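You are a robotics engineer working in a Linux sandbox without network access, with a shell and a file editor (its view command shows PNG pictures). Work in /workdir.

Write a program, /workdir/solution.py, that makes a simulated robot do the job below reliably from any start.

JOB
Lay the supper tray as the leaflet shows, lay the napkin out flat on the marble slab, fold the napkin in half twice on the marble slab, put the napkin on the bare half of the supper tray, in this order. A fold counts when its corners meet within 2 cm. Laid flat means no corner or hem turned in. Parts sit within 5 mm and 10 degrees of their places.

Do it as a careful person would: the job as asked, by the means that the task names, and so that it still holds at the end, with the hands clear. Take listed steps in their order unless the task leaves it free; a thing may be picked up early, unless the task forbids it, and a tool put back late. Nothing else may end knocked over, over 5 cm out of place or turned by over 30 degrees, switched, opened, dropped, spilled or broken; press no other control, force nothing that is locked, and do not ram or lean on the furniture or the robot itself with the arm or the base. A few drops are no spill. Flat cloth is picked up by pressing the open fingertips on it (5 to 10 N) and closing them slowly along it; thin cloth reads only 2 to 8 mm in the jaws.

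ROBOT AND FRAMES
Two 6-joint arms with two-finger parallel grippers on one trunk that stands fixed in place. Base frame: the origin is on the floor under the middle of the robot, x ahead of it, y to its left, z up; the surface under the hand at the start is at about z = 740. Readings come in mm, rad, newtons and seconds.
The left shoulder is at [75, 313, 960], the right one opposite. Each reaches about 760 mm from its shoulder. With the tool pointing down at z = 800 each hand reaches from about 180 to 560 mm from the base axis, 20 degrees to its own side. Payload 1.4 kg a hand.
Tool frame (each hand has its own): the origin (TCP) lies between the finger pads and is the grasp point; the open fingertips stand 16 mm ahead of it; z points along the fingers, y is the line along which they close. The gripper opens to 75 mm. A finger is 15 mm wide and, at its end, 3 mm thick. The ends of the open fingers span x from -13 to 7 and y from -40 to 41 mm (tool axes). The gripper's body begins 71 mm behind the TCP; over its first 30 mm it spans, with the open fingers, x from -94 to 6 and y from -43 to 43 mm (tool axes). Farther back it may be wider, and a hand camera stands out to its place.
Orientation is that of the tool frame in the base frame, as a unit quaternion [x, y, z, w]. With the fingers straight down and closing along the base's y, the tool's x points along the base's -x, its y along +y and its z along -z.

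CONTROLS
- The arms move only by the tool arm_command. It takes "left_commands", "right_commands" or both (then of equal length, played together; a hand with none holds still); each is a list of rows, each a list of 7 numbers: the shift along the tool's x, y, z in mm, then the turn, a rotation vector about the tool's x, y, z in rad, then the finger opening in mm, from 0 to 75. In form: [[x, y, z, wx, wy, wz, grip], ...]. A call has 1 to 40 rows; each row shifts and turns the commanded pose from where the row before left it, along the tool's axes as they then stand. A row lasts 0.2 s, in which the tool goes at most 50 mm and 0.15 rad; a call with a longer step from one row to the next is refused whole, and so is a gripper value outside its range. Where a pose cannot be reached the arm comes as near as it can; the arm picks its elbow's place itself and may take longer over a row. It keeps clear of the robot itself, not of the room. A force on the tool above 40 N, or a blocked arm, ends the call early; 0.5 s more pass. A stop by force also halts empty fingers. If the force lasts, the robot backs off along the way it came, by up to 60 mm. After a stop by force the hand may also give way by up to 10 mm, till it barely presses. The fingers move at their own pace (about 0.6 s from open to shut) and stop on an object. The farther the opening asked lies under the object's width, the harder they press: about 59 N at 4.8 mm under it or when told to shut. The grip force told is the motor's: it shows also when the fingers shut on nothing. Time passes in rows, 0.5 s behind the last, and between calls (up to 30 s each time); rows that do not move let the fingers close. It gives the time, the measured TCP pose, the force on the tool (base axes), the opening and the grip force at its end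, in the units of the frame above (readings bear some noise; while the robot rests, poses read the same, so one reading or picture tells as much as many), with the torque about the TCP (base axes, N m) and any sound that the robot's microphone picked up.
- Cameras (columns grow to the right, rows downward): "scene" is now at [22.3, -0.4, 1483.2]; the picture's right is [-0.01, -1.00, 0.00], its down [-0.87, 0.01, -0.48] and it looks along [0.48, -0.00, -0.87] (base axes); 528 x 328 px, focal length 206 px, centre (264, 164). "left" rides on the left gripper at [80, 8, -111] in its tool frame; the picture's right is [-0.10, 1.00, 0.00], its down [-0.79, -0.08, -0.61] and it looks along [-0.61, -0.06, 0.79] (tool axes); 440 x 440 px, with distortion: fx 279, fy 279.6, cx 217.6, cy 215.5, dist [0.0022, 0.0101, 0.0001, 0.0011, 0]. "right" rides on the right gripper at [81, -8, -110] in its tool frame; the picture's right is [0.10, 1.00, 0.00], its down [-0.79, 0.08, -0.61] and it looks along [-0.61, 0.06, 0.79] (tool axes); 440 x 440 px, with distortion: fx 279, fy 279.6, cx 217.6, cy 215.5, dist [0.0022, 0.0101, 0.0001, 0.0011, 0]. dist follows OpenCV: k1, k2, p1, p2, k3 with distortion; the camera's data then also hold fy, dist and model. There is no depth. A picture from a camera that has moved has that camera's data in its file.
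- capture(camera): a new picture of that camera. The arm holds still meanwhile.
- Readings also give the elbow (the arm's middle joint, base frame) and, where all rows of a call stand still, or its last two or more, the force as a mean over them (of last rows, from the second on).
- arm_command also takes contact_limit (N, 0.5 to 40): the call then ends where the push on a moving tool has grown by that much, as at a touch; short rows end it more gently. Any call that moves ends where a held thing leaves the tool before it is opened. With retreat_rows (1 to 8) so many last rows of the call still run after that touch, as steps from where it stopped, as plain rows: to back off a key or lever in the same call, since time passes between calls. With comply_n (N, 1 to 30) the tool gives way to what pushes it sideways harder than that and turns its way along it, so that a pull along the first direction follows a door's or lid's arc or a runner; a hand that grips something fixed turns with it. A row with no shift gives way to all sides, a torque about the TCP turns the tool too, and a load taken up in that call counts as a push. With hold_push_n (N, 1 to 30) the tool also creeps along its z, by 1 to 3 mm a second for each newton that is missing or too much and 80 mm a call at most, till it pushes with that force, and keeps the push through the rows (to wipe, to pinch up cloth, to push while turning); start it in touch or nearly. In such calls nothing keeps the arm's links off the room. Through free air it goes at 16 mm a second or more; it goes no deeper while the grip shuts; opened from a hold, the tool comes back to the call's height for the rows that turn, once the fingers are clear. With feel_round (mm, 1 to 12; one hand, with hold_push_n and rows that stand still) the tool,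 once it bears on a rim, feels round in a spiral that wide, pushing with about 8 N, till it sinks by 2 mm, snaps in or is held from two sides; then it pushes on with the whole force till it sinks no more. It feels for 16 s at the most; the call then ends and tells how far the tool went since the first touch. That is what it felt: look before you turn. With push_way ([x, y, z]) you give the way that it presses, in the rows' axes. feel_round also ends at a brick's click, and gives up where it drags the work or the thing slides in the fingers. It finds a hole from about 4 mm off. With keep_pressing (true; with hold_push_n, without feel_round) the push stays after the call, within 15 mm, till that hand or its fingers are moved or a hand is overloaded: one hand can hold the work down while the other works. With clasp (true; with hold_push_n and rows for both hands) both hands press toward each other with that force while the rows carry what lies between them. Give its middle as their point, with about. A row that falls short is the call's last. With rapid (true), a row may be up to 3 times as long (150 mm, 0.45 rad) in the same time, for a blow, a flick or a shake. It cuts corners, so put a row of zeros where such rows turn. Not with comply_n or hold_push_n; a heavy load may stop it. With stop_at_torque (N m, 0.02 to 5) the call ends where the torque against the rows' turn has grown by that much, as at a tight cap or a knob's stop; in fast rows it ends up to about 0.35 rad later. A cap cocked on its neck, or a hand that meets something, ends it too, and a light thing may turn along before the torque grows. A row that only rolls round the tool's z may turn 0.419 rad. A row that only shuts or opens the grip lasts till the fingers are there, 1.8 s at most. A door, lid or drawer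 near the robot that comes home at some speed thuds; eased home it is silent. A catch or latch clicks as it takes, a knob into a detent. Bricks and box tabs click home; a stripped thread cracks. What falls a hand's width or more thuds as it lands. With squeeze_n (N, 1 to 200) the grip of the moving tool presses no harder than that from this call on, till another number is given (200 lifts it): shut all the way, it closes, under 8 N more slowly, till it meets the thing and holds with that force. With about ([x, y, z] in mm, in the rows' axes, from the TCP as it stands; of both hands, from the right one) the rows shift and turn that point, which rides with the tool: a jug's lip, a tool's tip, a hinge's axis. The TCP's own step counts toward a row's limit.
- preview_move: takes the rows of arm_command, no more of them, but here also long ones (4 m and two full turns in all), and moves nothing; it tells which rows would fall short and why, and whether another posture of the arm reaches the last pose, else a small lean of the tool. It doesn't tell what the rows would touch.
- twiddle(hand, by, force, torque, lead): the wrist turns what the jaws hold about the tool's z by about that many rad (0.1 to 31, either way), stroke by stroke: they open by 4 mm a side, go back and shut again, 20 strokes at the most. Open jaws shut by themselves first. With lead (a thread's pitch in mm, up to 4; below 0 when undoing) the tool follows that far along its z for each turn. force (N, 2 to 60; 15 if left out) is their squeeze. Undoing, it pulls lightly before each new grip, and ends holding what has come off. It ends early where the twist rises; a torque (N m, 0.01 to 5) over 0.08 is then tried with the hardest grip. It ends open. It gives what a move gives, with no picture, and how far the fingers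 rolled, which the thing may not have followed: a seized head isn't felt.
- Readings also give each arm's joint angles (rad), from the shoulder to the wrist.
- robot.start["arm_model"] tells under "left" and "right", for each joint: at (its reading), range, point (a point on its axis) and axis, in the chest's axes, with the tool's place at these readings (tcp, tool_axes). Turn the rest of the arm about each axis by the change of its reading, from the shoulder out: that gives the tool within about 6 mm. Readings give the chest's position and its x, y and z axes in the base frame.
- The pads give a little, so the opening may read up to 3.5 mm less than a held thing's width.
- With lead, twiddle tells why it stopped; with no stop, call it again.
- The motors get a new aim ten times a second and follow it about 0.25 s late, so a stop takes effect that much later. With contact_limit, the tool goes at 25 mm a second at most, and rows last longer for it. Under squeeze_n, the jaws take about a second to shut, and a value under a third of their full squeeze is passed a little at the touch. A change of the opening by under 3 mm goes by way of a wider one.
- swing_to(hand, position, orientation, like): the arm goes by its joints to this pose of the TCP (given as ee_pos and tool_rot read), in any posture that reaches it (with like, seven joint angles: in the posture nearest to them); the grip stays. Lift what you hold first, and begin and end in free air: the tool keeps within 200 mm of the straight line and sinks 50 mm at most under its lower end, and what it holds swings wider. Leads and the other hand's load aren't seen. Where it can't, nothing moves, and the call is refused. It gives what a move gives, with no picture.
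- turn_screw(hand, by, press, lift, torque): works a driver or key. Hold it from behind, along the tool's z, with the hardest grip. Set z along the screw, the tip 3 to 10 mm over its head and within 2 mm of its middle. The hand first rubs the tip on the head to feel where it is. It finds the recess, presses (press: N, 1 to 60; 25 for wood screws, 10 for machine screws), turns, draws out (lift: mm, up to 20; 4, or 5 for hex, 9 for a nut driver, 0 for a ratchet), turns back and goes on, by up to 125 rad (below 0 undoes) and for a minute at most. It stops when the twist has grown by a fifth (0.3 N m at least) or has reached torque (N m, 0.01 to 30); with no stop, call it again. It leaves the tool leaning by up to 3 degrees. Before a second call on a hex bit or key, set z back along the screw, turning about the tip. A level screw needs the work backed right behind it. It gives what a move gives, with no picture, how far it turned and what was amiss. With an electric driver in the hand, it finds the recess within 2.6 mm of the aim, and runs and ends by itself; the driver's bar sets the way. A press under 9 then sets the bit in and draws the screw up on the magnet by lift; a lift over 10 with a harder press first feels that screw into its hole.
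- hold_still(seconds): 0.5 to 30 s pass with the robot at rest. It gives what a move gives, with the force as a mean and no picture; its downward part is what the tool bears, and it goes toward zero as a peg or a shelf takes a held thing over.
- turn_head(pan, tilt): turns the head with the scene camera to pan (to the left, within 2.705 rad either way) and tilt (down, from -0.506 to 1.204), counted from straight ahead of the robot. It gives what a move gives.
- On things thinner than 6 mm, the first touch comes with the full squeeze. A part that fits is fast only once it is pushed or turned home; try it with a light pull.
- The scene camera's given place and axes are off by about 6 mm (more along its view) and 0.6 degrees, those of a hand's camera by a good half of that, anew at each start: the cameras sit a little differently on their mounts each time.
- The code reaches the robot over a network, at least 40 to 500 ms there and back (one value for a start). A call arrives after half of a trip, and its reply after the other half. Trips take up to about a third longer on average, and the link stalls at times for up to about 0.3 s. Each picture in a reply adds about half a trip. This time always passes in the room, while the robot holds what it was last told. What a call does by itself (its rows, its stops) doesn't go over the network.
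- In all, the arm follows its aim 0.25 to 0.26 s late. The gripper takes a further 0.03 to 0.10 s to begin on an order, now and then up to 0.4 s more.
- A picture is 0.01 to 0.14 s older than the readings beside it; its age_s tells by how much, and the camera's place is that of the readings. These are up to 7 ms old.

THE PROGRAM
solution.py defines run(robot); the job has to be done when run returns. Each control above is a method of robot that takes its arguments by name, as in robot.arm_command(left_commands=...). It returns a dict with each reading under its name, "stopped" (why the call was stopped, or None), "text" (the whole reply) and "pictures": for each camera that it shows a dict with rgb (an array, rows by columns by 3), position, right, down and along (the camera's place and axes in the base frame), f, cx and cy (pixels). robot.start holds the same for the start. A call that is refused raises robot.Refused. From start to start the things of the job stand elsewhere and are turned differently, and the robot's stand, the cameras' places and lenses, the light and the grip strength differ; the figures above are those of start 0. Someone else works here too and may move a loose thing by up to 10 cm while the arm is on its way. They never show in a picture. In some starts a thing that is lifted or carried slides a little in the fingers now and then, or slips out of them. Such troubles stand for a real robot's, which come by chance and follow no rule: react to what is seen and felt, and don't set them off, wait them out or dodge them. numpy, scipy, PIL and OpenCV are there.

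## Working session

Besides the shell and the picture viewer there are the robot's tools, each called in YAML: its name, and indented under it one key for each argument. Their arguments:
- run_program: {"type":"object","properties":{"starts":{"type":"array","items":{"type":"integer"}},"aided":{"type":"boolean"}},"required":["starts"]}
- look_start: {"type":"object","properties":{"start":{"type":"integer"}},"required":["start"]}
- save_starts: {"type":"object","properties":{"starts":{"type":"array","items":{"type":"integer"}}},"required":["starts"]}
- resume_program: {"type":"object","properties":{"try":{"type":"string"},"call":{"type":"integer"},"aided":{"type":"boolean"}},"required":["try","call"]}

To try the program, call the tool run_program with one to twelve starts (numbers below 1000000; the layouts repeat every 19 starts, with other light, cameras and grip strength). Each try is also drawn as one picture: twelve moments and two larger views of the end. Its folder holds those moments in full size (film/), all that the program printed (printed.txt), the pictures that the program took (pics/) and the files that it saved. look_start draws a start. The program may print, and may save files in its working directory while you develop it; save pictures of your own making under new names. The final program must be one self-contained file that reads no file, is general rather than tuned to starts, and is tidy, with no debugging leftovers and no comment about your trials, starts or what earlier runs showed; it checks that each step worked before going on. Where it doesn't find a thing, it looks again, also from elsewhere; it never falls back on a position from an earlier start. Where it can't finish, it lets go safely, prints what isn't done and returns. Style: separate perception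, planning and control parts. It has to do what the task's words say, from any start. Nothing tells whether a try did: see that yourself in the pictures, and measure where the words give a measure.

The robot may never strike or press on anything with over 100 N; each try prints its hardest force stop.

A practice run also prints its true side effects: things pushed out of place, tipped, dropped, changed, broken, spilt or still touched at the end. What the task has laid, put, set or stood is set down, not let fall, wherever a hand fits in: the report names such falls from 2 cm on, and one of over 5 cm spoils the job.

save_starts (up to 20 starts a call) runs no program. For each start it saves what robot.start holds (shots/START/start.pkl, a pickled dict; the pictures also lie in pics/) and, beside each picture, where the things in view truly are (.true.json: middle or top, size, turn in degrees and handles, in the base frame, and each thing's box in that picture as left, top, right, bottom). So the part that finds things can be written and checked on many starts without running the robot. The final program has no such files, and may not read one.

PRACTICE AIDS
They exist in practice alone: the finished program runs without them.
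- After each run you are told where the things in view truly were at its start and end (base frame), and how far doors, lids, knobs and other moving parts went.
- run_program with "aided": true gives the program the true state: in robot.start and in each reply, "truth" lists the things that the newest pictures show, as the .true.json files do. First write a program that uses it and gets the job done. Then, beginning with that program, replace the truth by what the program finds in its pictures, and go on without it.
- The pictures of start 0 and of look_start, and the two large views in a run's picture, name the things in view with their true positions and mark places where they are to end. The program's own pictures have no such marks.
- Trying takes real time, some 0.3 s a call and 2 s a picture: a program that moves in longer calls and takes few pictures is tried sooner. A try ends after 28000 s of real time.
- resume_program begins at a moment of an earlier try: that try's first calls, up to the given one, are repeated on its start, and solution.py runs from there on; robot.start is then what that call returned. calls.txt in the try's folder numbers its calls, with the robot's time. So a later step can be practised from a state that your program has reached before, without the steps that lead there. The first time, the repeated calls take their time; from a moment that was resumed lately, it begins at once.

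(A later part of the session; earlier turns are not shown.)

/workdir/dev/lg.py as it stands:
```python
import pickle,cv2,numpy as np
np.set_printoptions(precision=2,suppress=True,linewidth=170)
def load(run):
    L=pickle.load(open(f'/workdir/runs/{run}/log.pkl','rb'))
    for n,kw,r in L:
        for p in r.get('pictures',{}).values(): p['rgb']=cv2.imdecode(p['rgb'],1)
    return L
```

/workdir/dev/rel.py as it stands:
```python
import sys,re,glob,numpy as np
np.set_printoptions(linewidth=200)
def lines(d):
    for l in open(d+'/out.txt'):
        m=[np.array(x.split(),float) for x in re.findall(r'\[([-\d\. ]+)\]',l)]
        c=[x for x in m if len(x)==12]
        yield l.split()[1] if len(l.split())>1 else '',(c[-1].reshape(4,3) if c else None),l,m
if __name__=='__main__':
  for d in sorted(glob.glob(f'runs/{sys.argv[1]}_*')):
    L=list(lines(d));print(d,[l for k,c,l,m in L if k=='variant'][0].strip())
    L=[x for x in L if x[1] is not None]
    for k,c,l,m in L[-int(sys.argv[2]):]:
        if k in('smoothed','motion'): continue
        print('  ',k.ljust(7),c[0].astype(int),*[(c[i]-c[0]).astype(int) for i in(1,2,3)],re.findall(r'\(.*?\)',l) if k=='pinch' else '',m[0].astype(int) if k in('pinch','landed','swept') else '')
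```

```bash
cd /workdir; cat dev/p6_control.py dev/p8_items.py dev/x_base.py; cat dev/st.py
```

```text
# ======================================================================================
# Control: one arm
# ======================================================================================

class Arm:
    """Moves one arm along paths of motor angles, making up for the joints' friction."""

    STIFFNESS = np.array([80.0, 80, 80, 12, 10, 10])    # N m per rad

    def __init__(self, robot, side):
        self.robot, self.side, self.model = robot, side, ArmModel(robot.start, side)
        self.wear = np.ones(6)      # this arm's friction as a share of the usual one
        self.q, self.lag, self.sense = self.model.kin.at, np.zeros(6), np.zeros(6)
        self.commanded, self.grip, self.load, self.weight = None, 75.0, None, 0.0
        self.read(robot.start)
        self.aim = self.q

    def read(self, reply, path=()):
        for q in [*path, np.array(reply[f"{self.side}_joint angles"])[JOINTS]]:
            self.lag, self.q = np.clip(self.lag + q - self.q, -ArmModel.BACKLASH, ArmModel.BACKLASH), q
        self.opening = reply[f"{self.side}_opening"]
        self.force = np.array(reply.get(f"{self.side}_mean force", reply[f"{self.side}_wrist_force"]))
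        self.stopped = reply.get("stopped")

    def pose(self):
        return self.model.pose(self.q - self.lag)

    def tips(self):
        """Where the fingertips are meant to be."""
        place, axes = self.model.pose(self.aim)
        return place + axes @ TIPS

    def holds(self):
        return self.grip == 0 and self.opening > 0.95

    def miss(self):
        return self.pose()[0] - self.model.pose(self.aim)[0]

    def axes(self):
        return self.model.pose(self.aim)[1]

    def line(self, offset, step):
        place, axes = self.model.pose(self.aim)
        return straight_path(self.model, self.aim, [(place + offset, axes)], step)

    def trailing(self, q):
        """How far each joint trails its command by friction, and how far it sags; both grow with the reach."""
        place, axes, points, joint_axes = self.model.kin.chain(q)
        links = np.diff([*points[1:4], place + axes @ [-35, 0, -110]], axis=0)
        levers = np.r_[1, links @ way(self.model.kin.bearing(points[3])) / 300]
        friction = [0.45, levers @ [0.78, 1.06, 0.46, 0.77], levers @ [0.44, 0, 0.76, 0.4], 1.24, 1.17, 0.98]
        sag = np.radians([0, levers @ [0.3, 0.2, -0.16, -0.42], 0.2, 0, 0, 0])
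        sag += np.cross(joint_axes, (place - points) / 1000) @ (-self.weight * UP) / self.STIFFNESS
        return self.wear * np.radians(np.maximum(friction, 0.4)), sag

    def pressing(self, path, force):
        """Commands under which the fingertips slide along a path and press down with that force."""
        commands, moved = [], np.zeros(6)
        for before, q in zip([path[0], *path], path):
            place, axes, points, joint_axes = self.model.chain(q)
            bend = np.cross(joint_axes, (place + axes @ TIPS - points) / 1000) @ (-force * UP) / self.STIFFNESS
            friction, moved = self.trailing(q)[0], np.clip(moved + (q - before) / 0.006, -2, 2)
            sense = np.clip(np.clip(2 * bend / friction, -1, 1) * [0, 1, 1, 1, 1, 0] + moved, -1, 1)
            commands.append(q + bend + 0.75 * sense * friction)
        return commands

    def look(self):
        picture = self.robot.capture(camera=self.side)["pictures"][self.side]
        return View(picture, self.model, self.q - self.lag, self.opening)

    def sync(self):
        """Sets the commanded pose, which is unknown at the start and after a stop, to the measured one."""
        kin = self.model.kin
        self.aim = np.clip(self.q, kin.low, kin.high)
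        place, axes = self.commanded = kin.pose(self.aim)
        try:
            self.read(self.robot.swing_to(hand=self.side, position=place.tolist(),
                                          orientation=Rotation.from_matrix(axes).as_quat().tolist(),
                                          like=np.insert(self.aim, 2, 0.0).tolist()))
            return True
        except self.robot.Refused:
            return False

    def rows(self, commands, grips):
        rows = []
        for q, grip in zip(commands, grips):
            (start, start_axes), (end, end_axes) = self.commanded, self.model.kin.pose(q)
            spin = turn_vector(start_axes.T @ end_axes)
            count = int(max(np.linalg.norm(end - start) / 49, np.linalg.norm(spin) / 0.147)) + 1
            for step in range(count):
                shift = (start_axes @ turn(spin * step / count)).T @ (end - start) / count
                rows.append([*shift.tolist(), *(spin / count).tolist(), float(grip)])
            self.commanded = end, end_axes
        return rows

    def leading(self, path):
        """Commands for a path: each joint's command leads by its friction, and rests at the end."""
        commands, self.sense = [], np.zeros(6)
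        for before, q in zip([self.q - self.lag, *path], path):
            self.sense = np.clip(self.sense + (q - before) / 0.003, -1, 1)
            friction, sag = self.trailing(q)
            commands.append(q - sag + self.sense * (0.92 * friction + ArmModel.BACKLASH))
        return commands + [commands[-1], path[-1] - sag]

    def learn(self):
        """After a move through free air: what the joints fell short by tells of their friction."""
        short = self.sense * (self.aim - self.q + self.lag) / self.trailing(self.q)[0] - 0.08 * np.abs(self.sense)
        self.wear = np.clip(self.wear + 0.06 * np.clip(short, -0.3, 0.3), 0.6, 1.5)

    def send(self, commands, grips=None, **options):
        return drive({self: commands}, grips, lead=False, **options)

    def set_grip(self, openings):
        """Moves the fingers through these openings while the arm stands still."""
        self.grip = float(openings[-1])
        self.read(self.robot.arm_command(**{f"{self.side}_commands": [[0.0] * 6 + [float(o)] for o in openings]}))
        if self.stopped:
            self.commanded, self.aim = None, self.q

    def follow(self, path, grips=None, **options):
        return drive({self: path}, grips, **options)

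    def settle(self, tolerance=1.2, tries=4):
        """Nudges the joints until the hand is at its aim."""
        self.nudge(lambda q: self.aim if norm(self.miss()) > tolerance else None, tries)

    def steer(self, point, goal):
        """Nudges the wrist alone until a point, given in the tool's axes, is right above the goal."""
        def wanted(q):
            place, axes, points, joint_axes = self.model.chain(q)
            place = place + axes @ point
            turns = np.linalg.solve(np.cross(joint_axes, place - points)[3:5, :2].T, (goal - place)[:2])
            return q + np.r_[0, 0, 0, np.clip(turns, -0.04, 0.04), 0] if norm((goal - place)[:2]) > 0.7 else None

        self.nudge(wanted, 5)
        self.aim = self.q - self.lag

    def nudge(self, wanted, tries):
        """Gives the joints short pushes toward wanted(q), harder ones where they stick, until that is None."""
        lead, (friction, sag), aim = np.full(6, 0.85), self.trailing(self.aim), self.aim
        for _ in range(tries):
            before, goal = self.q, wanted(self.q - self.lag)
            if goal is None:
                break
            miss = goal - self.q + self.lag
            side = np.sign(miss) * (np.abs(miss) > [0.0012, 0.0012, 0.0015, 0.0015, 0.002, 0.008])
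            self.send([goal - sag + side * (lead * friction + ArmModel.BACKLASH)] * 2 + [goal - sag])
            self.aim, left = aim, (goal - self.q + self.lag) * side
            lead = np.clip(lead + np.where(np.abs(self.q - before) < 0.0012, 0.17 * np.abs(side), left / friction), 0.3, 2)


def drive(paths, grips=None, lead=True, **options):
    """Plays equally long paths on one arm or both; tells whether they ran to their end."""
    rows, known = {}, {}
    for arm, path in paths.items():
        known[arm] = arm.commanded is not None or arm.sync()
        commands = np.clip(arm.leading(path) if lead else path, arm.model.kin.low, arm.model.kin.high)
        openings = np.atleast_1d(arm.grip if grips is None else grips)
        rows[arm] = arm.rows(commands, np.pad(openings, (0, len(commands) - len(openings)), "edge"))
        arm.grip, arm.aim = float(openings[-1]), path[-1]
    length = max(map(len, rows.values()))
    for arm in rows:
        rows[arm] += [[0.0] * 6 + [arm.grip]] * (length - len(rows[arm]))
    done = True
    for first in range(0, length, 40):
        reply = arm.robot.arm_command(**{f"{a.side}_commands": rows[a][first:first + 40] for a in rows}, **options)
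        for arm, path in paths.items():
            arm.read(reply, path[:-1] if lead else ())
            if reply["stopped"] or "hand out of reach" in reply["text"]:
                arm.aim, known[arm], done = arm.q, False, False
        if not done:
            break
    for arm in paths:
        if not known[arm]:
            arm.commanded = None
    return done


# ======================================================================================
# The job: the tray
# ======================================================================================

class TrayWork:
    """Puts the items in their places on the tray."""

    SURE = 0.25     # an outline that fits this well is the thing

    def __init__(self, hands, table, views):
        self.hands, self.table, self.items = hands, table, make_items()
        self.tray, self.held = Tray(table.tray, self.items), None
        self.bounds = [130, table.tray.middle[1] - 250], [table.slab.middle[0] + 300, table.wall.middle[1] - 190]
        for item in self.items:
            pose, quality = item.search(views, *self.bounds)
            item.pose = pose if quality > 0.8 * self.SURE else None
        self.napkin = Napkin(views, table.slab.middle, self.tray.box()).box()
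        self.note_solids()

    def others(self, item=None):
        return [other.solid() for other in self.items if other is not item and other.pose]

    def note_solids(self, but=None):
        self.hands.solids = [*self.others(but), *self.tray.solids(), *self.table.solids()]
        if self.napkin and all(self.napkin.distance(solid.middle) > 5 for solid in self.others()):
            self.hands.solids.append(self.napkin)

    def level(self, point):
        """The height of what bears things at that point."""
        decks = [(self.table.board, 10.0), (self.tray.box(), TRAY_FLOOR)]
        return TABLE_Z + sum(height for box, height in decks if box.distance(at_height(point, TABLE_Z + 5)) < 0)

    def resting_places(self, item, origin):
        """Flat, free spots on which the item can be set down for a new grip."""
        slab, board = self.table.slab, self.table.board
        spots = [self.tray.point([-45, 20, 0]), board.middle + board.axes @ [40, 0, 0], origin,
                 *(slab.middle + [[-80, 130, 0], [60, 135, 0], [130, 0, 0], [60, -150, 0]]), self.tray.point([-80, 60, 0])]
        spots = [at_height(spot, self.level(spot)) for spot in spots]
        around = [solid for solid in (self.napkin, self.table.leaflet, *self.others(item), *self.tray.solids()[:6]) if solid]
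        rim = (item.ends[1] if item.stands else 60) * way(np.arange(8) * np.pi / 4)
        return [spot for spot in spots if clearance(spot[None] + 20 * UP, norm(rim[0]), around) > 10
                and all(self.level(point) == spot[2] for point in spot + rim)]

    def find_tray(self):
        hands = self.hands
        for _ in range(2):
            views = hands.look_closely(self.tray.point([105, 0, 16]), [])
            if self.tray.refit(views, self.others()):
                return self.note_solids()
            middle = self.tray.pose[0]
            views = hands.look_over(middle - 230, middle + 230)
            box, quality = find_plate(views, "tray", [170, 115, 11], middle - 130, middle + 130, TABLE_Z + 11, range(-30, 31, 5))
            self.tray = Tray(box, self.items) if quality > 0.15 else self.tray
        raise Trouble("the tray's rings are not in view")

    def find(self, item):
        """Looks closely where the item was; failing that around there, and then everywhere."""
        screens, was = self.others(item), item.pose[0] if item.pose else self.table.board.middle
        for reach in (0, 170, 2000):
            if reach:
                low, high = np.maximum(was[:2] - reach, self.bounds[0]), np.minimum(was[:2] + reach, self.bounds[1])
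                pose, quality = item.search(self.hands.look_over(low, high), low, high, screens)
                item.pose = pose if quality > 0.6 * self.SURE else None
            for _ in range(2 if item.pose else 0):
                self.note_solids()
                views = self.hands.look_closely(item.solid().middle, screens)
                pose, quality = item.search(views, item.pose[0] - 130, item.pose[0] + 130, screens)
                P("found", item.name, round(quality, 2), pose and ie(item, pose))  #D
                if quality < self.SURE:
                    break
                moved, levels = norm(pose[0] - item.pose[0]), self.level(pose[0]) + np.array([0] if item.stands else [0, 10])
                item.pose = item.settled(pose, views, levels, screens)
                if moved < 50:
                    return views
        raise Trouble(f"the {item.name} is not in view")

    def is_seated(self, item, views):
        if norm(item.pose[0] - self.tray.seat(item)[0]) > 25:
            return False
        for view in views:      # each picture is tied to the tray, so that the arm's play drops out
            known = self.tray.pose
            self.tray.refit([view], self.others())
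            if view is not views[0]:
                view.shift(known[0] + known[1] @ item.seat - self.tray.point(item.seat))
                self.tray.pose = known
        seat = self.tray.seat(item)
        item.pose = item.settled(item.pose, views, [seat[0][2] - item.resting(seat, 0)[0][2]], self.others(item))
        miss = item.pose[0] - seat[0]
        P("seated?", item.name, se(item, seat), item.pose[1][:, 2] * 57)  #D
        return norm(miss[:2]) < (4.5 if item.stands else 3.6) and miss[2] < 3.5 and item.pose[1][:, 2] @ seat[1][:, 2] > np.cos(0.08)

    def take(self, arm, item, opening, stops):
        hands = self.hands
        hands.travel(arm, stops[0], opening)
        pose, quality = item.fit_at_rest(item.pose, [arm.look()], self.others(item), 0.1)
        P("hover", round(quality, 2), ie(item, pose))  #D
        if quality < 0.5 * self.SURE or norm(pose[0] - item.pose[0]) > 8:
            raise Trouble(f"the {item.name} has been moved")
        place, axes = arm.model.pose(stops[-1])
        hands.move_straight(arm, (place + at_height(pose[0] - item.pose[0], 0), axes), 9)
        arm.settle(1.5, 3)
        arm.set_grip(np.r_[np.arange(opening - 4, 2 * item.radius - 4, -4), 0, 0])
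        P("shut", arm.opening, arm.miss())  #D
        if not self.holds(arm, item):
            raise Trouble(f"the fingers missed the {item.name}")
        self.held = between_fingers(compose(inverse(arm.pose()), pose))
        self.note_solids(but=item)
        arm.load = Balls(self.held[0] + np.outer(np.linspace(*item.ends, 6), self.held[1][:, 2]), max(item.radius, 12))
        arm.weight = item.weight
        hands.move_straight(arm, arm.model.pose(stops[0]), 10)
        self.see_held(arm, item)

    @staticmethod
    def holds(arm, item):
        return arm.holds() and -6 < arm.opening - 2 * item.radius < 4

    def see_held(self, arm, item, with_tray=False):
        """Renews the item's pose, for it may have slid, and gives that pose in the tool's axes."""
        if not self.holds(arm, item):
            raise Trouble(f"the {item.name} slipped")
        view = arm.look()
        item.pose, slid = item.fit_in_hand(self.held, view, self.others(item))
        held = compose(inverse(view.tool), item.pose)
        self.held = held if slid else self.held
        if with_tray and not self.tray.refit([view], self.others()) and arm.tips()[2] > TABLE_Z + HOVER:
            raise Trouble("the tray has been moved")
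        P("seat" if with_tray else "held", "SLID" * slid, se(item, self.tray.seat(item)) + f" q {self.tray.quality:.2f}" if with_tray else ie(item, item.pose), held[0], held[1][0, 2] * 57.3 // 1)  #D
        return held

    def bring(self, arm, held, target, height, step):
        """Moves the held item to that height above the target, and rights it as far as the arm can."""
        for share in (1, 0.5, 0):
            axes = turn(share * np.cross(arm.axes() @ held[1][:, 2], target[1][:, 2])) @ arm.axes()
            q, good = arm.model.solve(target[0] + np.outer([height, -3], UP) - axes @ held[0], axes, 0)
            if good.all() and arm_clearance(arm.model, q, arm.opening, self.hands.solids).min() > -2:
                break
        self.hands.move_straight(arm, arm.model.pose(q[0]), step)

    def set_down(self, arm, item, target):
        self.hands.travel(arm, plan_setting_down(arm.model, item, self.held, target, self.hands.solids)[0], step=28)
        self.bring(arm, self.see_held(arm, item), target, 14, 7)
        self.bring(arm, self.see_held(arm, item), target, -2, 3)
        item.pose = compose(arm.pose(), self.held)

    def seat(self, arm, item):
        """Lowers the item into its holder by sight; where it lands on the rim, it is lifted and tried again."""
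        hands, tray = self.hands, self.tray
        hands.travel(arm, plan_setting_down(arm.model, item, self.held, tray.seat(item), hands.solids)[0], step=28)
        held = self.see_held(arm, item, with_tray=True)
        self.bring(arm, held, tray.seat(item), 28, 7)
        held, drift, low_end = self.see_held(arm, item, with_tray=True), 0, item.ends[0] * item.stands
        for aside in ((0, 0), (0, 0), (2, 0), (-2, 0), (0, 2), (0, -2), (4, 0), (-4, 0)):
            self.bring(arm, held, tray.seat(item), 13, 4)
            held = self.see_held(arm, item, with_tray=True)
            foot, goal = held[0] + low_end * held[1][:, 2], tray.seat(item)[0] + arm.axes()[:, :2] @ aside * (1 if item.stands else 0.5)
            arm.steer(foot, goal - drift)
            hands.shift([arm], (tray.seat(item)[0][2] - 2 - compose(arm.pose(), held)[0][2]) * UP, 3)
            held = self.see_held(arm, item, with_tray=True)
            P("down", se(item, tray.seat(item)))  #D
            if item.pose[0][2] - tray.seat(item)[0][2] < 4:
                return
            drift = np.clip(drift + 0.5 * (item.pose[0] + low_end * item.pose[1][:, 2] - goal), -2, 2)
            hands.shift([arm], 16 * UP, 4)
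        raise Trouble(f"the {item.name} doesn't go into its holder")

    def put_aside(self, arm, item, origin):
        """Sets a held item down wherever that can be done."""
        if arm.tips()[2] < TABLE_Z + HOVER:
            self.hands.shift([arm], 50 * UP, 8)
        for spot in sorted(self.resting_places(item, origin[0]), key=lambda spot: norm(spot - arm.tips())):
            for axes in (compose(arm.pose(), self.held)[1], origin[1]):
                with suppress(Trouble):
                    return self.set_down(arm, item, item.resting((spot, axes), spot[2]))
        self.set_down(arm, item, origin)

    def release(self, arm):
        arm.load, arm.weight, self.held = None, 0.0, None
        arm.set_grip(np.minimum(arm.opening + np.array([4, 8, 12, 12]), 75))
        self.note_solids()
        if arm.tips()[2] < TABLE_Z + HOVER:
            closing = arm.axes()[:, 1]
            self.hands.shift([arm], HOVER * unit(UP - closing[2] * closing), 10)

    def move(self, item):
        """Takes the item to its seat, or to a place from which it can be taken there."""
        hands, origin, goal = self.hands, item.pose, self.tray.seat(item)
        self.note_solids(but=item)
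        number, opening, stops, target = plan_transfer([arm.model for arm in hands.both], item, goal,
                                                       self.resting_places(item, origin[0]), hands.solids)
        arm = hands.both[number]
        P("PLAN", item.name, arm.side, opening, target is goal, target[0], target[1][:, 2], arm.model.pose(stops[-1])[1][2])  #D
        self.note_solids()
        hands.park(hands.other(arm))
        try:
            self.take(arm, item, opening, stops)
            if target is goal:
                self.seat(arm, item)
            else:
                self.set_down(arm, item, target)
        except Trouble:
            if self.held and self.holds(arm, item):
                self.put_aside(arm, item, origin)
            elif self.held:
                item.pose = item.resting(compose(arm.pose(), self.held), TABLE_Z)
            raise
        finally:
            self.release(arm)

    def lay(self, item):
        reason = "it doesn't stay there"
        for _ in range(9):
            try:
                if self.is_seated(item, self.find(item)):
                    return
                self.move(item)
            except Trouble as trouble:
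                P("TROUBLE", trouble, [a.stopped for a in self.hands.both])  #D
                reason = trouble
                self.find_tray()
        raise Trouble(f"the {item.name} is not in its place: {reason}")

    def lay_all(self):
        self.find_tray()
        for item in self.items:
            self.lay(item)
        self.napkin = None
        self.note_solids()

def P(*a):
    print(DEV.calls(),*a,file=open('out.txt','a'))
def begin(robot,resume=None):
    truth()
    if robot.start['time_s']<1:
        H=Hands(robot);H.table,H.views=survey(H);return H
    import pickle
    now=robot.start;Lg=pickle.load(open(f'/workdir/runs/{resume}/log.pkl','rb'));robot.start=Lg[0][2];H=Hands(robot)
    for p in robot.start['pictures'].values(): p['rgb']=cv2.imdecode(p['rgb'],1)
    for a in H.both:
        a.read(now);a.aim=a.q;a.grip=a.opening if a.opening>4 else 0.
        a.model.errors=[kw for n,kw,r in Lg if n=='note:models'][-1][a.side]['errors']
    for l in Lg[:40]: TR.update({t['name']:t for t in l[2].get('truth') or [] if t['name'] not in TR})
    return H
TR={}
def truth():
    TR.update({t['name']:t for t in DEV.truth or []});return TR
def ticket():
    import os
    for n in range(99):
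        try: os.mkdir(f'/workdir/tmp/lock{n}');return n
        except FileExistsError: pass
def cors(): return np.array(truth()['napkin']['own_corners'])
def plog(*t): P(*t,cors().ravel().astype(int)-[0,0,740]*4,truth()['napkin']['lies_open'],truth()['napkin']['top_z'])
def after(cls,name,f):
    old=getattr(cls,name)
    def new(s,*a,**k):
        r=old(s,*a,**k);f(s,r,*a);return r
    new.__name__=name;setattr(cls,name,new)
def quiet(H):
    try:
        for a,b in((H.left,20),(H.right,0)): H.travel(a,H.polar(a,b,430,1250,0,120))
    except Exception as e: P('quiet',e)
def yaw_of(x): return int(np.degrees(wrap(heading(x.axes()[:,1])-np.pi/2)))
def tp(arms): return np.array([a.tips()+a.miss()-[0,0,740] for a in arms]).ravel().round().astype(int)
def before(cls,name,f):
    old=getattr(cls,name)
    def new(s,*a,**k):
        f(s,*a);return old(s,*a,**k)
    new.__name__=name;setattr(cls,name,new)
after(Hands,'pinch',lambda s,r,arms,*a:plog('pinch',[(float(x.opening),yaw_of(x),int(np.degrees(np.arcsin(-x.pose()[1][2,0])))) for x in arms],tp(arms)))
def looked(s,r,*a):
    DEV.note('napkin',count=len(s.views),slab=a[0] if a and a[0] is not None else s.middle);plog('LOOK',round(r.area/288**2,2),r.sides().astype(int),r.weave.count,np.round(r.dents()).ravel().astype(int) if r.weave.is_whole() else '');r.true=cors()
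after(NapkinWork,'look',looked)
before(Hands,'let_go',lambda s,arms,*a:plog('landed',tp(arms),[yaw_of(a) for a in arms],np.round([a.miss() for a in arms]).ravel()))
before(Hands,'glide',lambda s,arms,o,*a:plog('swept',tp(arms)) if o[0][2]==25 else 0)
after(Hands,'smooth',lambda s,r,*a:plog('smoothed'))
def watched(N,motions,goals,arms):
    o=[]
    for g,(R,t) in zip(goals,motions):
        k=norm(N.true-g).argmin();o+=list((R@N.true[k]+t-cors()[k])[:2])
    plog('watch',np.round(o).astype(int),tp(arms))
NM=dict(cup='pudding cup',bottle='cream bottle',shaker='cinnamon shaker',spoon='pudding spoon')
def tc(item):
    t=truth()[NM[item.name]];return np.array(t['centre'])+(0 if item.stands else 28.5*way(np.radians(t['yaw'])))
def ie(item,pose): return f"err {pose[0]-tc(item)} tilt {np.degrees(np.arccos(pose[1][2,2])):.0f}/{truth()[NM[item.name]]['tilt']}"
def ts(item):
    t=truth()['supper tray'];return (tc(item)-t['centre'])@about(UP,np.radians(t['yaw']+90))+[0,0,12]-item.seat
def se(item,target): return f"seen {item.pose[0]-target[0]} true {ts(item)}"

def side(H,c):
    try:
        q=plan_close_view(H.left.model,H.left.aim,c,[],[],H.room(H.left,75));H.travel(H.left,q[0],75);H.left.look()
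    except Exception as e: P('side',e)
def setup(robot,resume=None):
    H=begin(robot,resume)
    if not hasattr(H,'table'):
        T=truth();t=np.array(T['supper tray']['centre']);tb=H.table=Table.__new__(Table);B=Box
        tb.tray=B(t,[170,115,11]);tb.slab=B(t+[15,330,-12],[200,200,0]);tb.board=B(at_height(T['serving board']['centre'],745),[135,80,5],about(UP,np.radians(T['serving board']['yaw']+90)));tb.leaflet=B(t+[350,330,120],[148,210,1],about([0,1,0],-1.1));tb.wall=B(t+[0,1125,0],[2000,200,2000]);tb.unknown=B(t-[0,830,0],[600,500,160])
    items=make_items();tray=Tray(H.table.tray,items)
    H.solids=[i.solid(tray.seat(i)) for i in items]+tray.solids()+H.table.solids()
    return H,NapkinWork(H,H.table,tray)
after(NapkinWork,'lay_flat',lambda *a:P('STAGE flat'))
def finish(H,W):
    for it in W.items: P('END',it.name,ts(it),truth()[NM[it.name]]['tilt'],truth()[NM[it.name]]['yaw'])
    quiet(H)
import sys,re,glob,numpy as np;sys.path.insert(0,'/workdir/dev')
from rel import lines
f=lambda v:'('+','.join(str(int(x)) for x in v)+')'
R=[]
for d in glob.glob(f'runs/{sys.argv[1]}_*'):
    L=list(lines(d));v=([int(l.split()[-1]) for k,c,l,m in L if k=='variant']+[0])[0];o=f'v{v} {d[14:]}:';flat=False
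    for k,c,l,m in L:
        if c is not None: C=c
        if k=='LOOK' and not flat: o+=' '+l.split()[-2]
        if k=='TROUBLE': o+=' !'+l.split('TROUBLE')[1].strip()[:28]
        if k=='pinch' and flat: o+=' p'+'/'.join(re.findall(r'\((.*?),',l))
        if k=='STAGE':
            s=l.split()[2]
            if s=='flat':
                flat=True;m_=C.mean(0);a=np.arctan2(*(C-m_)[:,1::-1].T)%(2*np.pi);I=np.argsort(a);o+=' z'+f(C[I,2])+'\n    '
                continue
            c=C[I]
            if s=='fold1': o+=f' F1 {f(c[1]-c[0])}{f(c[2]-c[3])}'
            else: o+=f' {s} '+''.join(f(c[i,:2]-c[0,:2]) for i in(1,2,3))+f'={np.linalg.norm(c[:,None]-c,axis=2).max():.0f}'
    R.append((v,o))
for v,o in sorted(R): print(o)
```

```bash
cd /workdir; python3 dev/st.py 044; python3 dev/f1.py 044 1; python3 dev/f1.py 044 2; cat dev/f1.py; cat dev/sv.py
```

```text
v0 236: 0.32 0.4 0.87 0.93 0.94 z(5,15,4,13)
     p1.7/1.7 F1 (-14,11,-1)(7,4,3) p3.1 fold2 (-14,11)(-20,15)(-25,8)=28 ironed (-14,12)(-18,15)(-20,12)=24 p2.4 tray (-17,8)(-22,10)(-21,3)=24
v1 255: 0.32 0.43 0.78 0.88 0.88 0.94 z(3,18,1,10)
     p1.9/1.6 F1 (5,-5,0)(-3,-1,8) p1.9 fold2 (4,-12)(4,-7)(11,-38)=40 ironed (5,-13)(8,-6)(14,-39)=41 p2.6 tray (5,-13)(3,-10)(9,-46)=47
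v2 254: 0.32 0.42 0.95 0.97 0.97 z(1,17,1,10)
     p1.9/1.7 F1 (-4,13,0)(3,6,8) p3.1 fold2 (-3,10)(-1,7)(-2,3)=10 ironed (-3,10)(0,8)(0,5)=10 p2.2 tray (-4,8)(0,5)(1,2)=9
v3 274: 0.32 0.45 0.83 0.97 z(2,16,1,11)
     p1.6/1.8 F1 (2,1,0)(7,2,9) p3.8 fold2 (2,1)(-2,4)(-10,-4)=16 ironed (2,1)(-1,5)(-5,1)=8 p2.0 tray (0,2)(-4,3)(-7,-6)=11
v4 211: 0.32 0.38 0.93 0.96 z(18,15,2,17)
     p1.8/1.7 F1 (-10,5,1)(7,6,1) p2.7 fold2 (-9,3)(-2,2)(-21,-16)=27 ironed (-10,4)(1,1)(-18,-19)=28 p3.5 tray (-9,2)(3,2)(-6,-13)=18
v5 273: 0.32 0.41 0.86 0.96 0.96 z(5,13,2,14)
     p1.5/1.8 F1 (-1,4,0)(11,3,4) p3.0 fold2 (-1,6)(-1,0)(-16,-2)=23 ironed (0,6)(1,2)(-7,2)=11 p2.1 tray (-3,5)(-1,0)(-4,-16)=22
v6 235: 0.32 0.43 0.86 0.94 z(11,15,17,10)
     p1.7/2.0 F1 (-6,11,0)(9,1,8) p7.0 !the cloth is wedged between  p3.8 fold2 (-6,8)(-9,10)(-30,5)=34 ironed (-5,8)(-7,13)(-12,6)=22 p2.8 tray (-4,6)(-4,9)(-9,3)=20
v7 212: 0.32 0.42 0.87 0.9 0.95 z(10,15,12,19)
     p1.5/1.5 F1 (-77,2,0)(38,33,-7)
v8 217: 0.32 0.42 0.86 0.94 0.95 z(6,15,1,15)
     p1.6/1.8 F1 (4,-2,0)(11,5,3) p2.9 fold2 (4,-2)(0,-10)(-11,-7)=24 ironed (3,-2)(1,-2)(-4,-3)=11 p1.8 tray (3,-1)(2,-4)(-1,-9)=11
v9 216: 0.32 0.41 0.92 0.87 0.94 z(5,15,5,17)
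     p1.5/1.8 F1 (-12,8,-2)(4,3,3) p9.8 !the cloth is wedged between  p2.2 fold2 (-11,4)(-22,11)(-14,-10)=25 ironed (-11,3)(-19,14)(-9,-9)=25 p2.5 tray (-12,2)(-25,13)(-9,-14)=31
v10 230: 0.32 0.39 0.94 0.96 0.97 z(2,16,1,16)
     p1.5/1.8 F1 (-9,12,0)(-2,11,11) p2.5 fold2 (-9,9)(-4,9)(-13,3)=16 ironed (-9,10)(2,9)(-3,3)=13 p2.2 tray (-9,6)(0,1)(-3,-2)=11
v11 231: 0.32 0.42 0.91 0.96 z(9,15,1,21)
     p1.5/1.8 F1 (2,4,1)(-2,1,3) p2.7 fold2 (3,3)(-5,9)(-13,-2)=17 ironed (3,3)(-4,9)(-2,4)=10 p2.0 tray (1,3)(-6,3)(-2,-5)=9
v0 236L 1.7,-88,0 p(0,13,18) w(-1,5) w(-1,3) tip(-32,-2,14) l(-33,13,31) o(-12,11,-3) r(-12,11,-3)b(0,1) s(-15,9,-1)
v1 255L 1.9,-88,5 p(2,5,27) w(-2,8) w(0,7) tip(-26,-9,14) l(-25,-5,40) o(6,-4,0) r(6,-4,0)b(0,0) s(5,-5,0)
v2 254L 1.9,93,0 p(-1,11,22) w(-1,4) w(0,3) tip(-29,1,17) l(-29,9,37) o(-3,13,0) r(-3,13,0)b(0,1) s(-4,13,0)
v3 274L 1.6,-88,5 p(-1,8,18) w(-3,10) w(-2,7) tip(-30,-5,17) l(-30,2,34) o(-1,2,0) r(-1,2,0)b(0,1) s(2,1,0)
v4 211L 1.8,93,0 p(5,8,16) w(1,0) w(0,0) tip(-31,-2,11) l(-27,4,25) o(-8,5,1) r(-8,5,1)b(0,1) s(-10,5,1)
v5 273L 1.5,93,0 p(-1,11,17) w(2,-2) w(3,-1) tip(-21,-2,13) l(-22,7,28) o(0,5,1) r(0,5,1)b(1,1) s(-1,4,0)
v6 235L 1.7,90,0 p(1,16,18) w(2,0) w(-1,2) tip(-29,1,7) l(-29,15,24) o(-5,14,-1) r(-5,13,-1)b(0,1) s(-7,11,0)
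v7 212L 1.5,88,0 p(0,9,22) w(3,4) w(2,3) tip(-26,-9,11) l(-25,-1,32) o(-2,-25,14) r(-76,-4,1)b(-1,-2) s(-77,-3,0)
v8 217L 1.6,-87,0 p(1,4,22) w(0,3) w(2,2) tip(-26,-2,12) l(-26,1,33) o(5,0,-1) r(5,0,-1)b(0,-2) s(4,-2,0)
v9 216L 1.5,86,0 p(1,16,15) w(0,2) w(0,2) tip(-31,-6,13) l(-30,8,27) o(-13,9,-3) r(-13,9,-3)b(1,0) s(-13,7,-2)
v10 230L 1.5,99,0 p(2,10,17) w(2,1) w(3,4) tip(-28,11,17) l(-25,18,32) o(-5,17,1) r(-5,17,1)b(0,0) s(-8,13,0)
v11 231L 1.5,90,0 p(-1,12,20) w(0,4) w(3,6) tip(-27,-7,10) l(-26,3,29) o(3,3,1) r(3,3,1)b(1,2) s(2,4,1)
v0 236R 1.7,88,15 p(6,-25,14) w(1,0) w(1,-2) tip(-31,22,3) l(-24,-4,15) o(2,4,4) r(2,4,4)b(3,-2) s(6,5,3)
v1 255R 1.6,94,9 p(-11,-22,27) w(0,-3) w(-1,-3) tip(-32,22,8) l(-45,0,33) o(-9,1,24) r(-1,-3,10)b(1,0) s(-3,-1,8)
v2 254R 1.7,91,34 p(0,-23,1) w(0,-1) w(1,1) tip(-31,21,5) l(-31,-2,6) o(-14,8,9) r(-14,8,9)b(-1,-1) s(3,6,8)
v3 274R 1.8,89,5 p(-6,-17,-7) w(4,1) w(3,0) tip(-28,26,6) l(-31,9,-5) o(-2,2,13) r(-2,2,13)b(2,0) s(7,3,9)
v4 211R 1.7,92,40 p(-9,-15,4) w(-4,-13) w(-2,-2) tip(-32,17,-2) l(-41,-1,1) o(-33,-8,11) r(-1,1,10)b(5,-12) s(7,6,1)
v5 273R 1.8,91,39 p(3,-16,15) w(0,-13) w(-4,-7) tip(-29,21,5) l(-25,7,19) o(-6,7,18) r(-6,7,18)b(0,-1) s(11,4,4)
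v6 235R 2.0,90,34 p(4,-23,5) w(-3,-9) w(-1,-5) tip(-26,18,10) l(-22,-3,14) o(5,6,13) r(5,3,12)b(4,-3) s(9,2,8)
v7 212R 1.5,88,35 p(1,-21,3) w(-1,-8) w(0,3) tip(-16,19,2) l(-4,6,-7) o(-1,0,-8) r(-1,1,-7)b(0,0) s(36,35,-7)
v8 217R 1.8,91,15 p(-7,-20,7) w(-4,-9) w(-3,-7) tip(-34,32,6) l(-31,11,18) o(-33,11,16) r(-6,13,18)b(0,-1) s(11,5,3)
v9 216R 1.8,94,29 p(5,-23,1) w(-2,-6) w(0,-1) tip(-29,18,4) l(-27,-5,4) o(-4,2,6) r(-4,2,6)b(2,-3) s(4,3,3)
v10 230R 1.8,97,44 p(5,-30,-1) w(2,-5) w(5,1) tip(-30,28,0) l(-29,-1,4) o(-10,8,6) r(-10,8,6)b(6,-2) s(-1,11,11)
v11 231R 1.8,91,34 p(3,-17,-1) w(0,-6) w(-3,2) tip(-23,7,-7) l(-19,-13,-10) o(-14,-3,2) r(-14,-3,2)b(6,-4) s(-2,1,3)
v0 236L 3.1,-7,0 p(55,-20,10) w(-5,-3) w(-4,0) tip(-79,-29,15) l(-23,-31,36)(-15,-23,37) o(-26,4,11) r(-26,4,11)(-22,12,-1)b(0,0) s(-22,9,4)(-20,12,-1)
v1 255L 1.9,-2,0 p(66,-17,5) w(3,10) w(-2,1) tip(-59,-36,17) l(11,-39,10)(5,-33,40) o(13,-37,-1) r(13,-37,-1)(4,-7,1)b(0,0) s(16,-38,-1)(8,-6,-1)
v2 254L 3.1,-1,0 p(47,-20,15) w(0,-5) w(1,-1) tip(-59,-28,27) l(-14,-30,59)(-2,-21,55) o(-2,3,5) r(-2,3,5)(-1,7,0)b(0,0) s(0,5,1)(0,8,0)
v3 274L 3.8,-3,0 p(53,-21,14) w(-3,-4) w(0,-2) tip(-67,-35,27) l(-10,-41,37)(3,-34,43) o(-10,-5,9) r(-10,-5,9)(-2,4,7)b(0,0) s(-5,0,3)(-2,5,2)
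v4 211L 2.7,-4,0 p(49,2,24) w(-1,0) w(-2,3) tip(-66,-30,18) l(-26,-21,14)(-16,-5,29) o(-21,-18,3) r(-20,-18,3)(-2,2,3)b(0,0) s(-17,-20,3)(1,1,2)
v5 273L 3.0,-1,0 p(41,-14,12) w(-2,-1) w(-1,1) tip(-60,-32,18) l(-21,-36,44)(-3,-31,45) o(-16,-4,15) r(-16,-4,15)(-1,0,15)b(0,0) s(-7,1,8)(1,2,7)
v6 235L 3.8,0,0 p(40,-6,1) w(0,0) w(-1,0) tip(-66,-40,25) l(-29,-43,42)(-14,-28,54) o(-30,0,16) r(-30,0,16)(-11,8,13)b(0,0) s(-13,4,18)(-9,12,4)
v8 217L 2.9,-9,0 p(44,-24,8) w(-2,-5) w(-1,-1) tip(-59,-34,18) l(-15,-43,35)(3,-35,28) o(-10,-8,18) r(-10,-8,18)(1,-10,16)b(0,0) s(-4,-3,8)(1,-2,7)
v9 216L 2.2,-11,0 p(46,-20,14) w(1,-3) w(1,0) tip(-69,-35,17) l(-24,-41,37)(-21,-10,33) o(-12,-12,11) r(-12,-12,10)(-24,7,-1)b(0,0) s(-7,-10,0)(-21,11,-1)
v10 230L 2.5,2,0 p(44,-28,13) w(2,-4) w(1,0) tip(-66,-23,25) l(-29,-36,50)(-11,-14,53) o(-13,4,9) r(-13,4,9)(-4,9,0)b(-1,1) s(-3,3,4)(2,9,0)
v11 231L 2.7,-6,0 p(51,-17,9) w(0,-2) w(1,-2) tip(-64,-33,24) l(-13,-46,34)(-2,-33,40) o(-13,-3,5) r(-13,-3,5)(-6,8,2)b(0,0) s(-2,4,1)(-5,9,1)
# f1.py NNN fold : corners and tips relative to the target corner, along the fold
import sys,glob,re,numpy as np;sys.path.insert(0,'/workdir/dev')
from rel import lines
f=lambda v:'('+','.join(str(int(round(x))) for x in v)+')'
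fold=int(sys.argv[2]);R=[]
for d in glob.glob(f'runs/{sys.argv[1]}_*'):
    L=list(lines(d));v=([int(l.split()[-1]) for k,c,l,m in L if k=='variant']+[0])[0];I=None;E=[]
    for k,c,l,m in L:
        if c is not None: C=c
        if k=='STAGE' and 'flat' in l: I=np.argsort(np.arctan2(*(C-C.mean(0))[:,1::-1].T)%(2*np.pi))
        if I is None: continue
        if k=='pinch': E.append([])
        if E and k in('pinch','watch','landed','opened','risen','smoothed'): E[-1].append((k,C[I],m,l))
    E=[e for e in E if len(e[0][2][0])==9-3*fold and any(x[0]=='opened' for x in e)]
    for e in E:
      c=[x for x in e if x[0]=='landed'][0][1]
      y=c[0]-c[3] if fold==1 else e[0][1][0]-e[0][1][3];y=y*[1,1,0]/np.linalg.norm(y[:2]);M=np.array([[y[1],-y[0],0],y,[0,0,1]]).T
      for h,(t,b) in enumerate([(1,0),(2,3)] if fold==1 else [(3,0)]):
        o=f'v{v} {d[14:]}'+'LR'[h]+' '+re.findall(r'\((.*?)\)',e[0][3])[h].replace(' ','')
        for k,c,m,l in e:
            if k=='pinch': o+=' p'+f((c[t]-m[0][3*h:3*h+3])@M)
            if k=='watch': o+=' w'+f(m[0][2*h:2*h+2])
            if k=='landed': o+=' tip'+f((m[0][3*h:3*h+3]-c[b])@M);b0=c[b]
            if k in('landed','opened','risen','smoothed'): o+=' '+k[0]+f((c[t]-c[b])@M)+(f((c[2]-c[b])@M) if fold==2 and k!='opened' else '')
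            if k=='risen': o+='b'+f(((c[b]-b0)@M)[:2])
        R.append((h,v,o))
for r in sorted(R): print(r[2])
# sv.py NNN stage[:k] half_x half_y zoom cols [starts] : overviews at a stage with true corners
from cache import *
n,st=sys.argv[1:3];hx,hy=map(int,sys.argv[3:5]);z=float(sys.argv[5]);ims=[]
for r in runs(n):
    if sys.argv[7:] and r[9:] not in sys.argv[7:]: continue
    if not os.path.exists(f'/workdir/runs/{r}/log.pkl'): continue
    A=overviews(r);fl=[o for o in A if o['stage']=='flat']
    if not fl: continue
    C=fl[0]['C'];I=np.argsort(S.heading(C-C.mean(0))%(2*np.pi));N=napkin(fl[0]);W=np.array([N.weave.place(c) for c in N.weave.corners])
    off=((W[2]-C[I[0]])+(W[0]-C[I[2]]))/2;off[2]=0
    for s in st.split(','):
        O=[o for o in A if o['stage']==s.split(':')[0]]
        if not O: continue
        o=O[int((s+':0').split(':')[1])];im=cv2.imdecode(o['rgb'],1);im=cv2.resize(top(im[260-hx:260+hx,260-hy:260+hy]),None,fx=z,fy=z,interpolation=cv2.INTER_CUBIC)
        for nm,c,col in zip('ABCD',o['C'][I],[(0,0,255),(0,160,0),(0,0,0),(255,0,255)]):
            c=c+off;e=o['eye'][0];c=e+(c-e)*(o['m'][2]+3-e[2])/(c[2]-e[2]);p=tuple(np.int32((np.array([hx,hy])-(c-o['m'])[:2])[::-1]*z).tolist());cv2.circle(im,p,2,col,-1);cv2.putText(im,nm,(p[0]+2,p[1]-2),0,.35,col)
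        cv2.putText(im,r[9:],(3,im.shape[0]-4),0,.5,(0,0,255));ims.append(im)
save(ims,int(sys.argv[6]))
```

```bash
cd /workdir; cat runs/044_start255/out.txt | cut -c1-220; cat runs/044_start255/printed.txt | tail -20; grep -n -i "stop" runs/044_start255/calls.txt | head; ls runs/044_start255
```

```text
37 variant 1
44 AGAIN [-78.5 -18.8   0. ]
48 LOOK 0.31 [218  46 228 214] 8  [353 191   1 363  66   1 297  11   1 220 159   1] 0.32 800.0
48 STEP draw_out
54 pinch [(2.9, -35, 0)] [369 183  11] [378 173  13 375  77   1 296   4   1 222 160   1] 0.31 798.0
60 LOOK 0.4 [224  93 227 214] 36  [484 285   1 469 146   1 395  21  11 318 191   9] 0.43 792.0
60 STEP spread
69 pinch [(1.9, 101, -19), (1.6, 123, 9)] [336 179  12 401  47  10] [502 293   1 469 146   1 410  30  15 332 200  21] 0.41 791.0
75 landed [277 248  14 285  47  16] [89, 90] [-3. -6.  4.  5. 14.  6.] [520 302   1 550  54   1 284  31  22 279 268  24] 0.73 775.0
81 swept [244 254  10 244  32   9] [519 302   1 550  54   1 263  40  11 253 278   4] 0.79 774.0
87 LOOK 0.76 [281 211 271 243] 123  [519 302   1 550  54   1 263  40  11 255 277   9] 0.78 774.0
87 STEP spread
96 pinch [(1.6, -17, 14), (1.9, -19, -4)] [531  86  10 283  75  12] [515 308   1 552  72   8 280  71  27 260 272   9] 0.73 767.0
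99 landed [280 276  13 282  12  10] [67, 75] [-0. -6.  3.  2.  8.  0.] [530 280   4 298 281   9 281   6  24 533  -2  11] 0.86 764.0
105 swept [248 281  11 245   3   9] [527 280   4 297 271  10 249 -11   1 533  -3  11] 0.89 766.0
111 LOOK 0.88 [272 281 251 280] 141 [ 7 18 14 18  4 22  1 17] [527 280   4 297 272   6 251  -6   5 533  -3  11] 0.88 764.0
111 STEP turn_hem_out
120 smoothed [527 280   3 297 271   5 255  -7   1 533  -3  10] 0.88 764.0
127 LOOK 0.87 [271 278 245 288] 142 [ 8 18 11 14  8 20  3 16] [527 280   3 297 271   5 255  -7   1 533  -3  10] 0.88 764.0
127 STEP turn_hem_out
136 smoothed [527 280   3 250 268  18 259 -12   1 533  -3  10] 0.94 758.0
143 LOOK 0.94 [281 274 275 291] 144 [7 7 0 4 6 9 2 3] [527 280   3 250 268  18 259 -12   1 533  -3  10] 0.94 758.0
143 STAGE flat
152 pinch [(1.9, -88, 5), (1.6, 94, 9)] [269 258  13 279  15  11] [519 282   4 271 263  40 268  -7  38 530  -1  10] 0.89 780.0
155 watch [-2  8  0 -3] [285 265 127 298  13 127] [445 277   4 287 270 153 285 -10 151 449  -4  10] 0.54 893.0
158 watch [ 0  7 -1 -3] [391 268  52 385  17  50] [445 277   4 393 272  78 373  -6  75 450  -4  10] 0.49 818.0
165 landed [423 269  18 418  18  18] 0.01 [449 278   4 424 273  44 405  -4  43 450  -4  10] 0.49 784.0
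166 opened [449 278   1 455 274   1 441  -3  34 450  -4  10] 0.49 774.0
167 risen [449 278   1 455 274   1 450  -7  19 451  -4   9] 0.49 761.0
175 smoothed [461 281   1 466 276   1 446  -9  15 449  -8   7] 0.5 760.0
180 LOOK 0.48 [143 289 137 291] 72  [461 281   1 466 276   1 446  -9  15 449  -8   7] 0.5 760.0
180 STAGE fold1
187 pinch [(1.9, -2, 0)] [381   8  10] [458 266   2 461 253   1 434 -12  33 446 -12  15] 0.47 773.0
189 watch [ 3 10] [382  88  83] [458 266   2 461 253   1 442  73 103 451  83  86] 0.36 843.0
191 watch [-2  1] [401 216  49] [458 266   2 461 254   1 463 218  69 469 214  35] 0.27 827.0
192 landed [398 234  19] -0.87 [458 267   2 461 255   1 462 234  42 467 228  12] 0.27 797.0
193 opened [458 267   2 462 255   1 462 260   3 469 229   1] 0.28 776.0
194 risen [458 267   2 462 255   1 462 260   3 469 229   1] 0.28 776.0
198 LOOK 0.26 [148 159 154 141] 43  [458 267   2 462 255   1 462 260   3 469 229   1] 0.28 776.0
198 STAGE fold2
204 smoothed [455 268   2 460 255   1 463 262   1 469 229   1] 0.28 775.0
208 LOOK 0.27 [150 162 156 138] 45  [455 268   2 460 255   1 463 262   1 469 229   1] 0.28 775.0
208 STAGE ironed True
214 pinch [(2.6, -46, 0)] [340 152  11] [452 269   2 457 257   1 458 261   1 469 232   1] 0.25 772.0
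216 landed [ 239 -234   18] [-69] [ 1.  3. -2.] [ 355 -125   10  360 -139    9  361 -134    9  375 -167    9] 0.25 781.0
221 swept [ 217 -255   22] [ 351 -135   10  356 -148    9  354 -145    9  360 -181    9] 0.27 777.0
226 LOOK 0.24 [142 144 129 155] 45  [ 351 -135   10  356 -148    9  354 -145    9  360 -181    9] 0.27 778.0
226 STAGE tray [ 1.2 -6.  -8. ] [142.9 144.2 130.  155.8]
real time 1084 cpu 24 MB 480
calls.txt
film
film.png
log.pkl
out.txt
pics
printed.txt
solution.py
```

```bash
cd /workdir/dev; cat stops.py; python3 stops.py 044 2>&1 | tail -20; python3 sv.py 044 flat,fold1,ironed,tray 175 175 1.1 4 236 255 211 212 216 235
```

```text
import sys,glob;sys.path.insert(0,'/workdir/dev')
from lg import *
for d in sorted(glob.glob(f'/workdir/runs/{sys.argv[1]}_*')):
    c=[l for l in load(d.split('/')[-1]) if not l[0].startswith('note')]
    for i,(n,kw,r) in enumerate(c):
        if r.get('stopped') or 'out of reach' in r.get('text',''):
            k=[k for k in kw if k.endswith('commands')]
            t=r.get('stopped') or [l for l in r['text'].split('\n') if 'out of reach' in l][0]
            print(d[-7:],i,[(x[0],len(kw[x]),kw[x][0][6],kw[x][-1][6],c[i-1][2].get(x[:-9]+'_opening'),r[x[:-9]+'_opening']) for x in k],t[:170])
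tart255 185 [('l', 23, 46.0, 0.0, 46.4, 46.4)] stopped in row 6 (left hand): the force on the tool passed its limit at 40 N (the readings are from after the stop); the commanded pose is now the measured one
```

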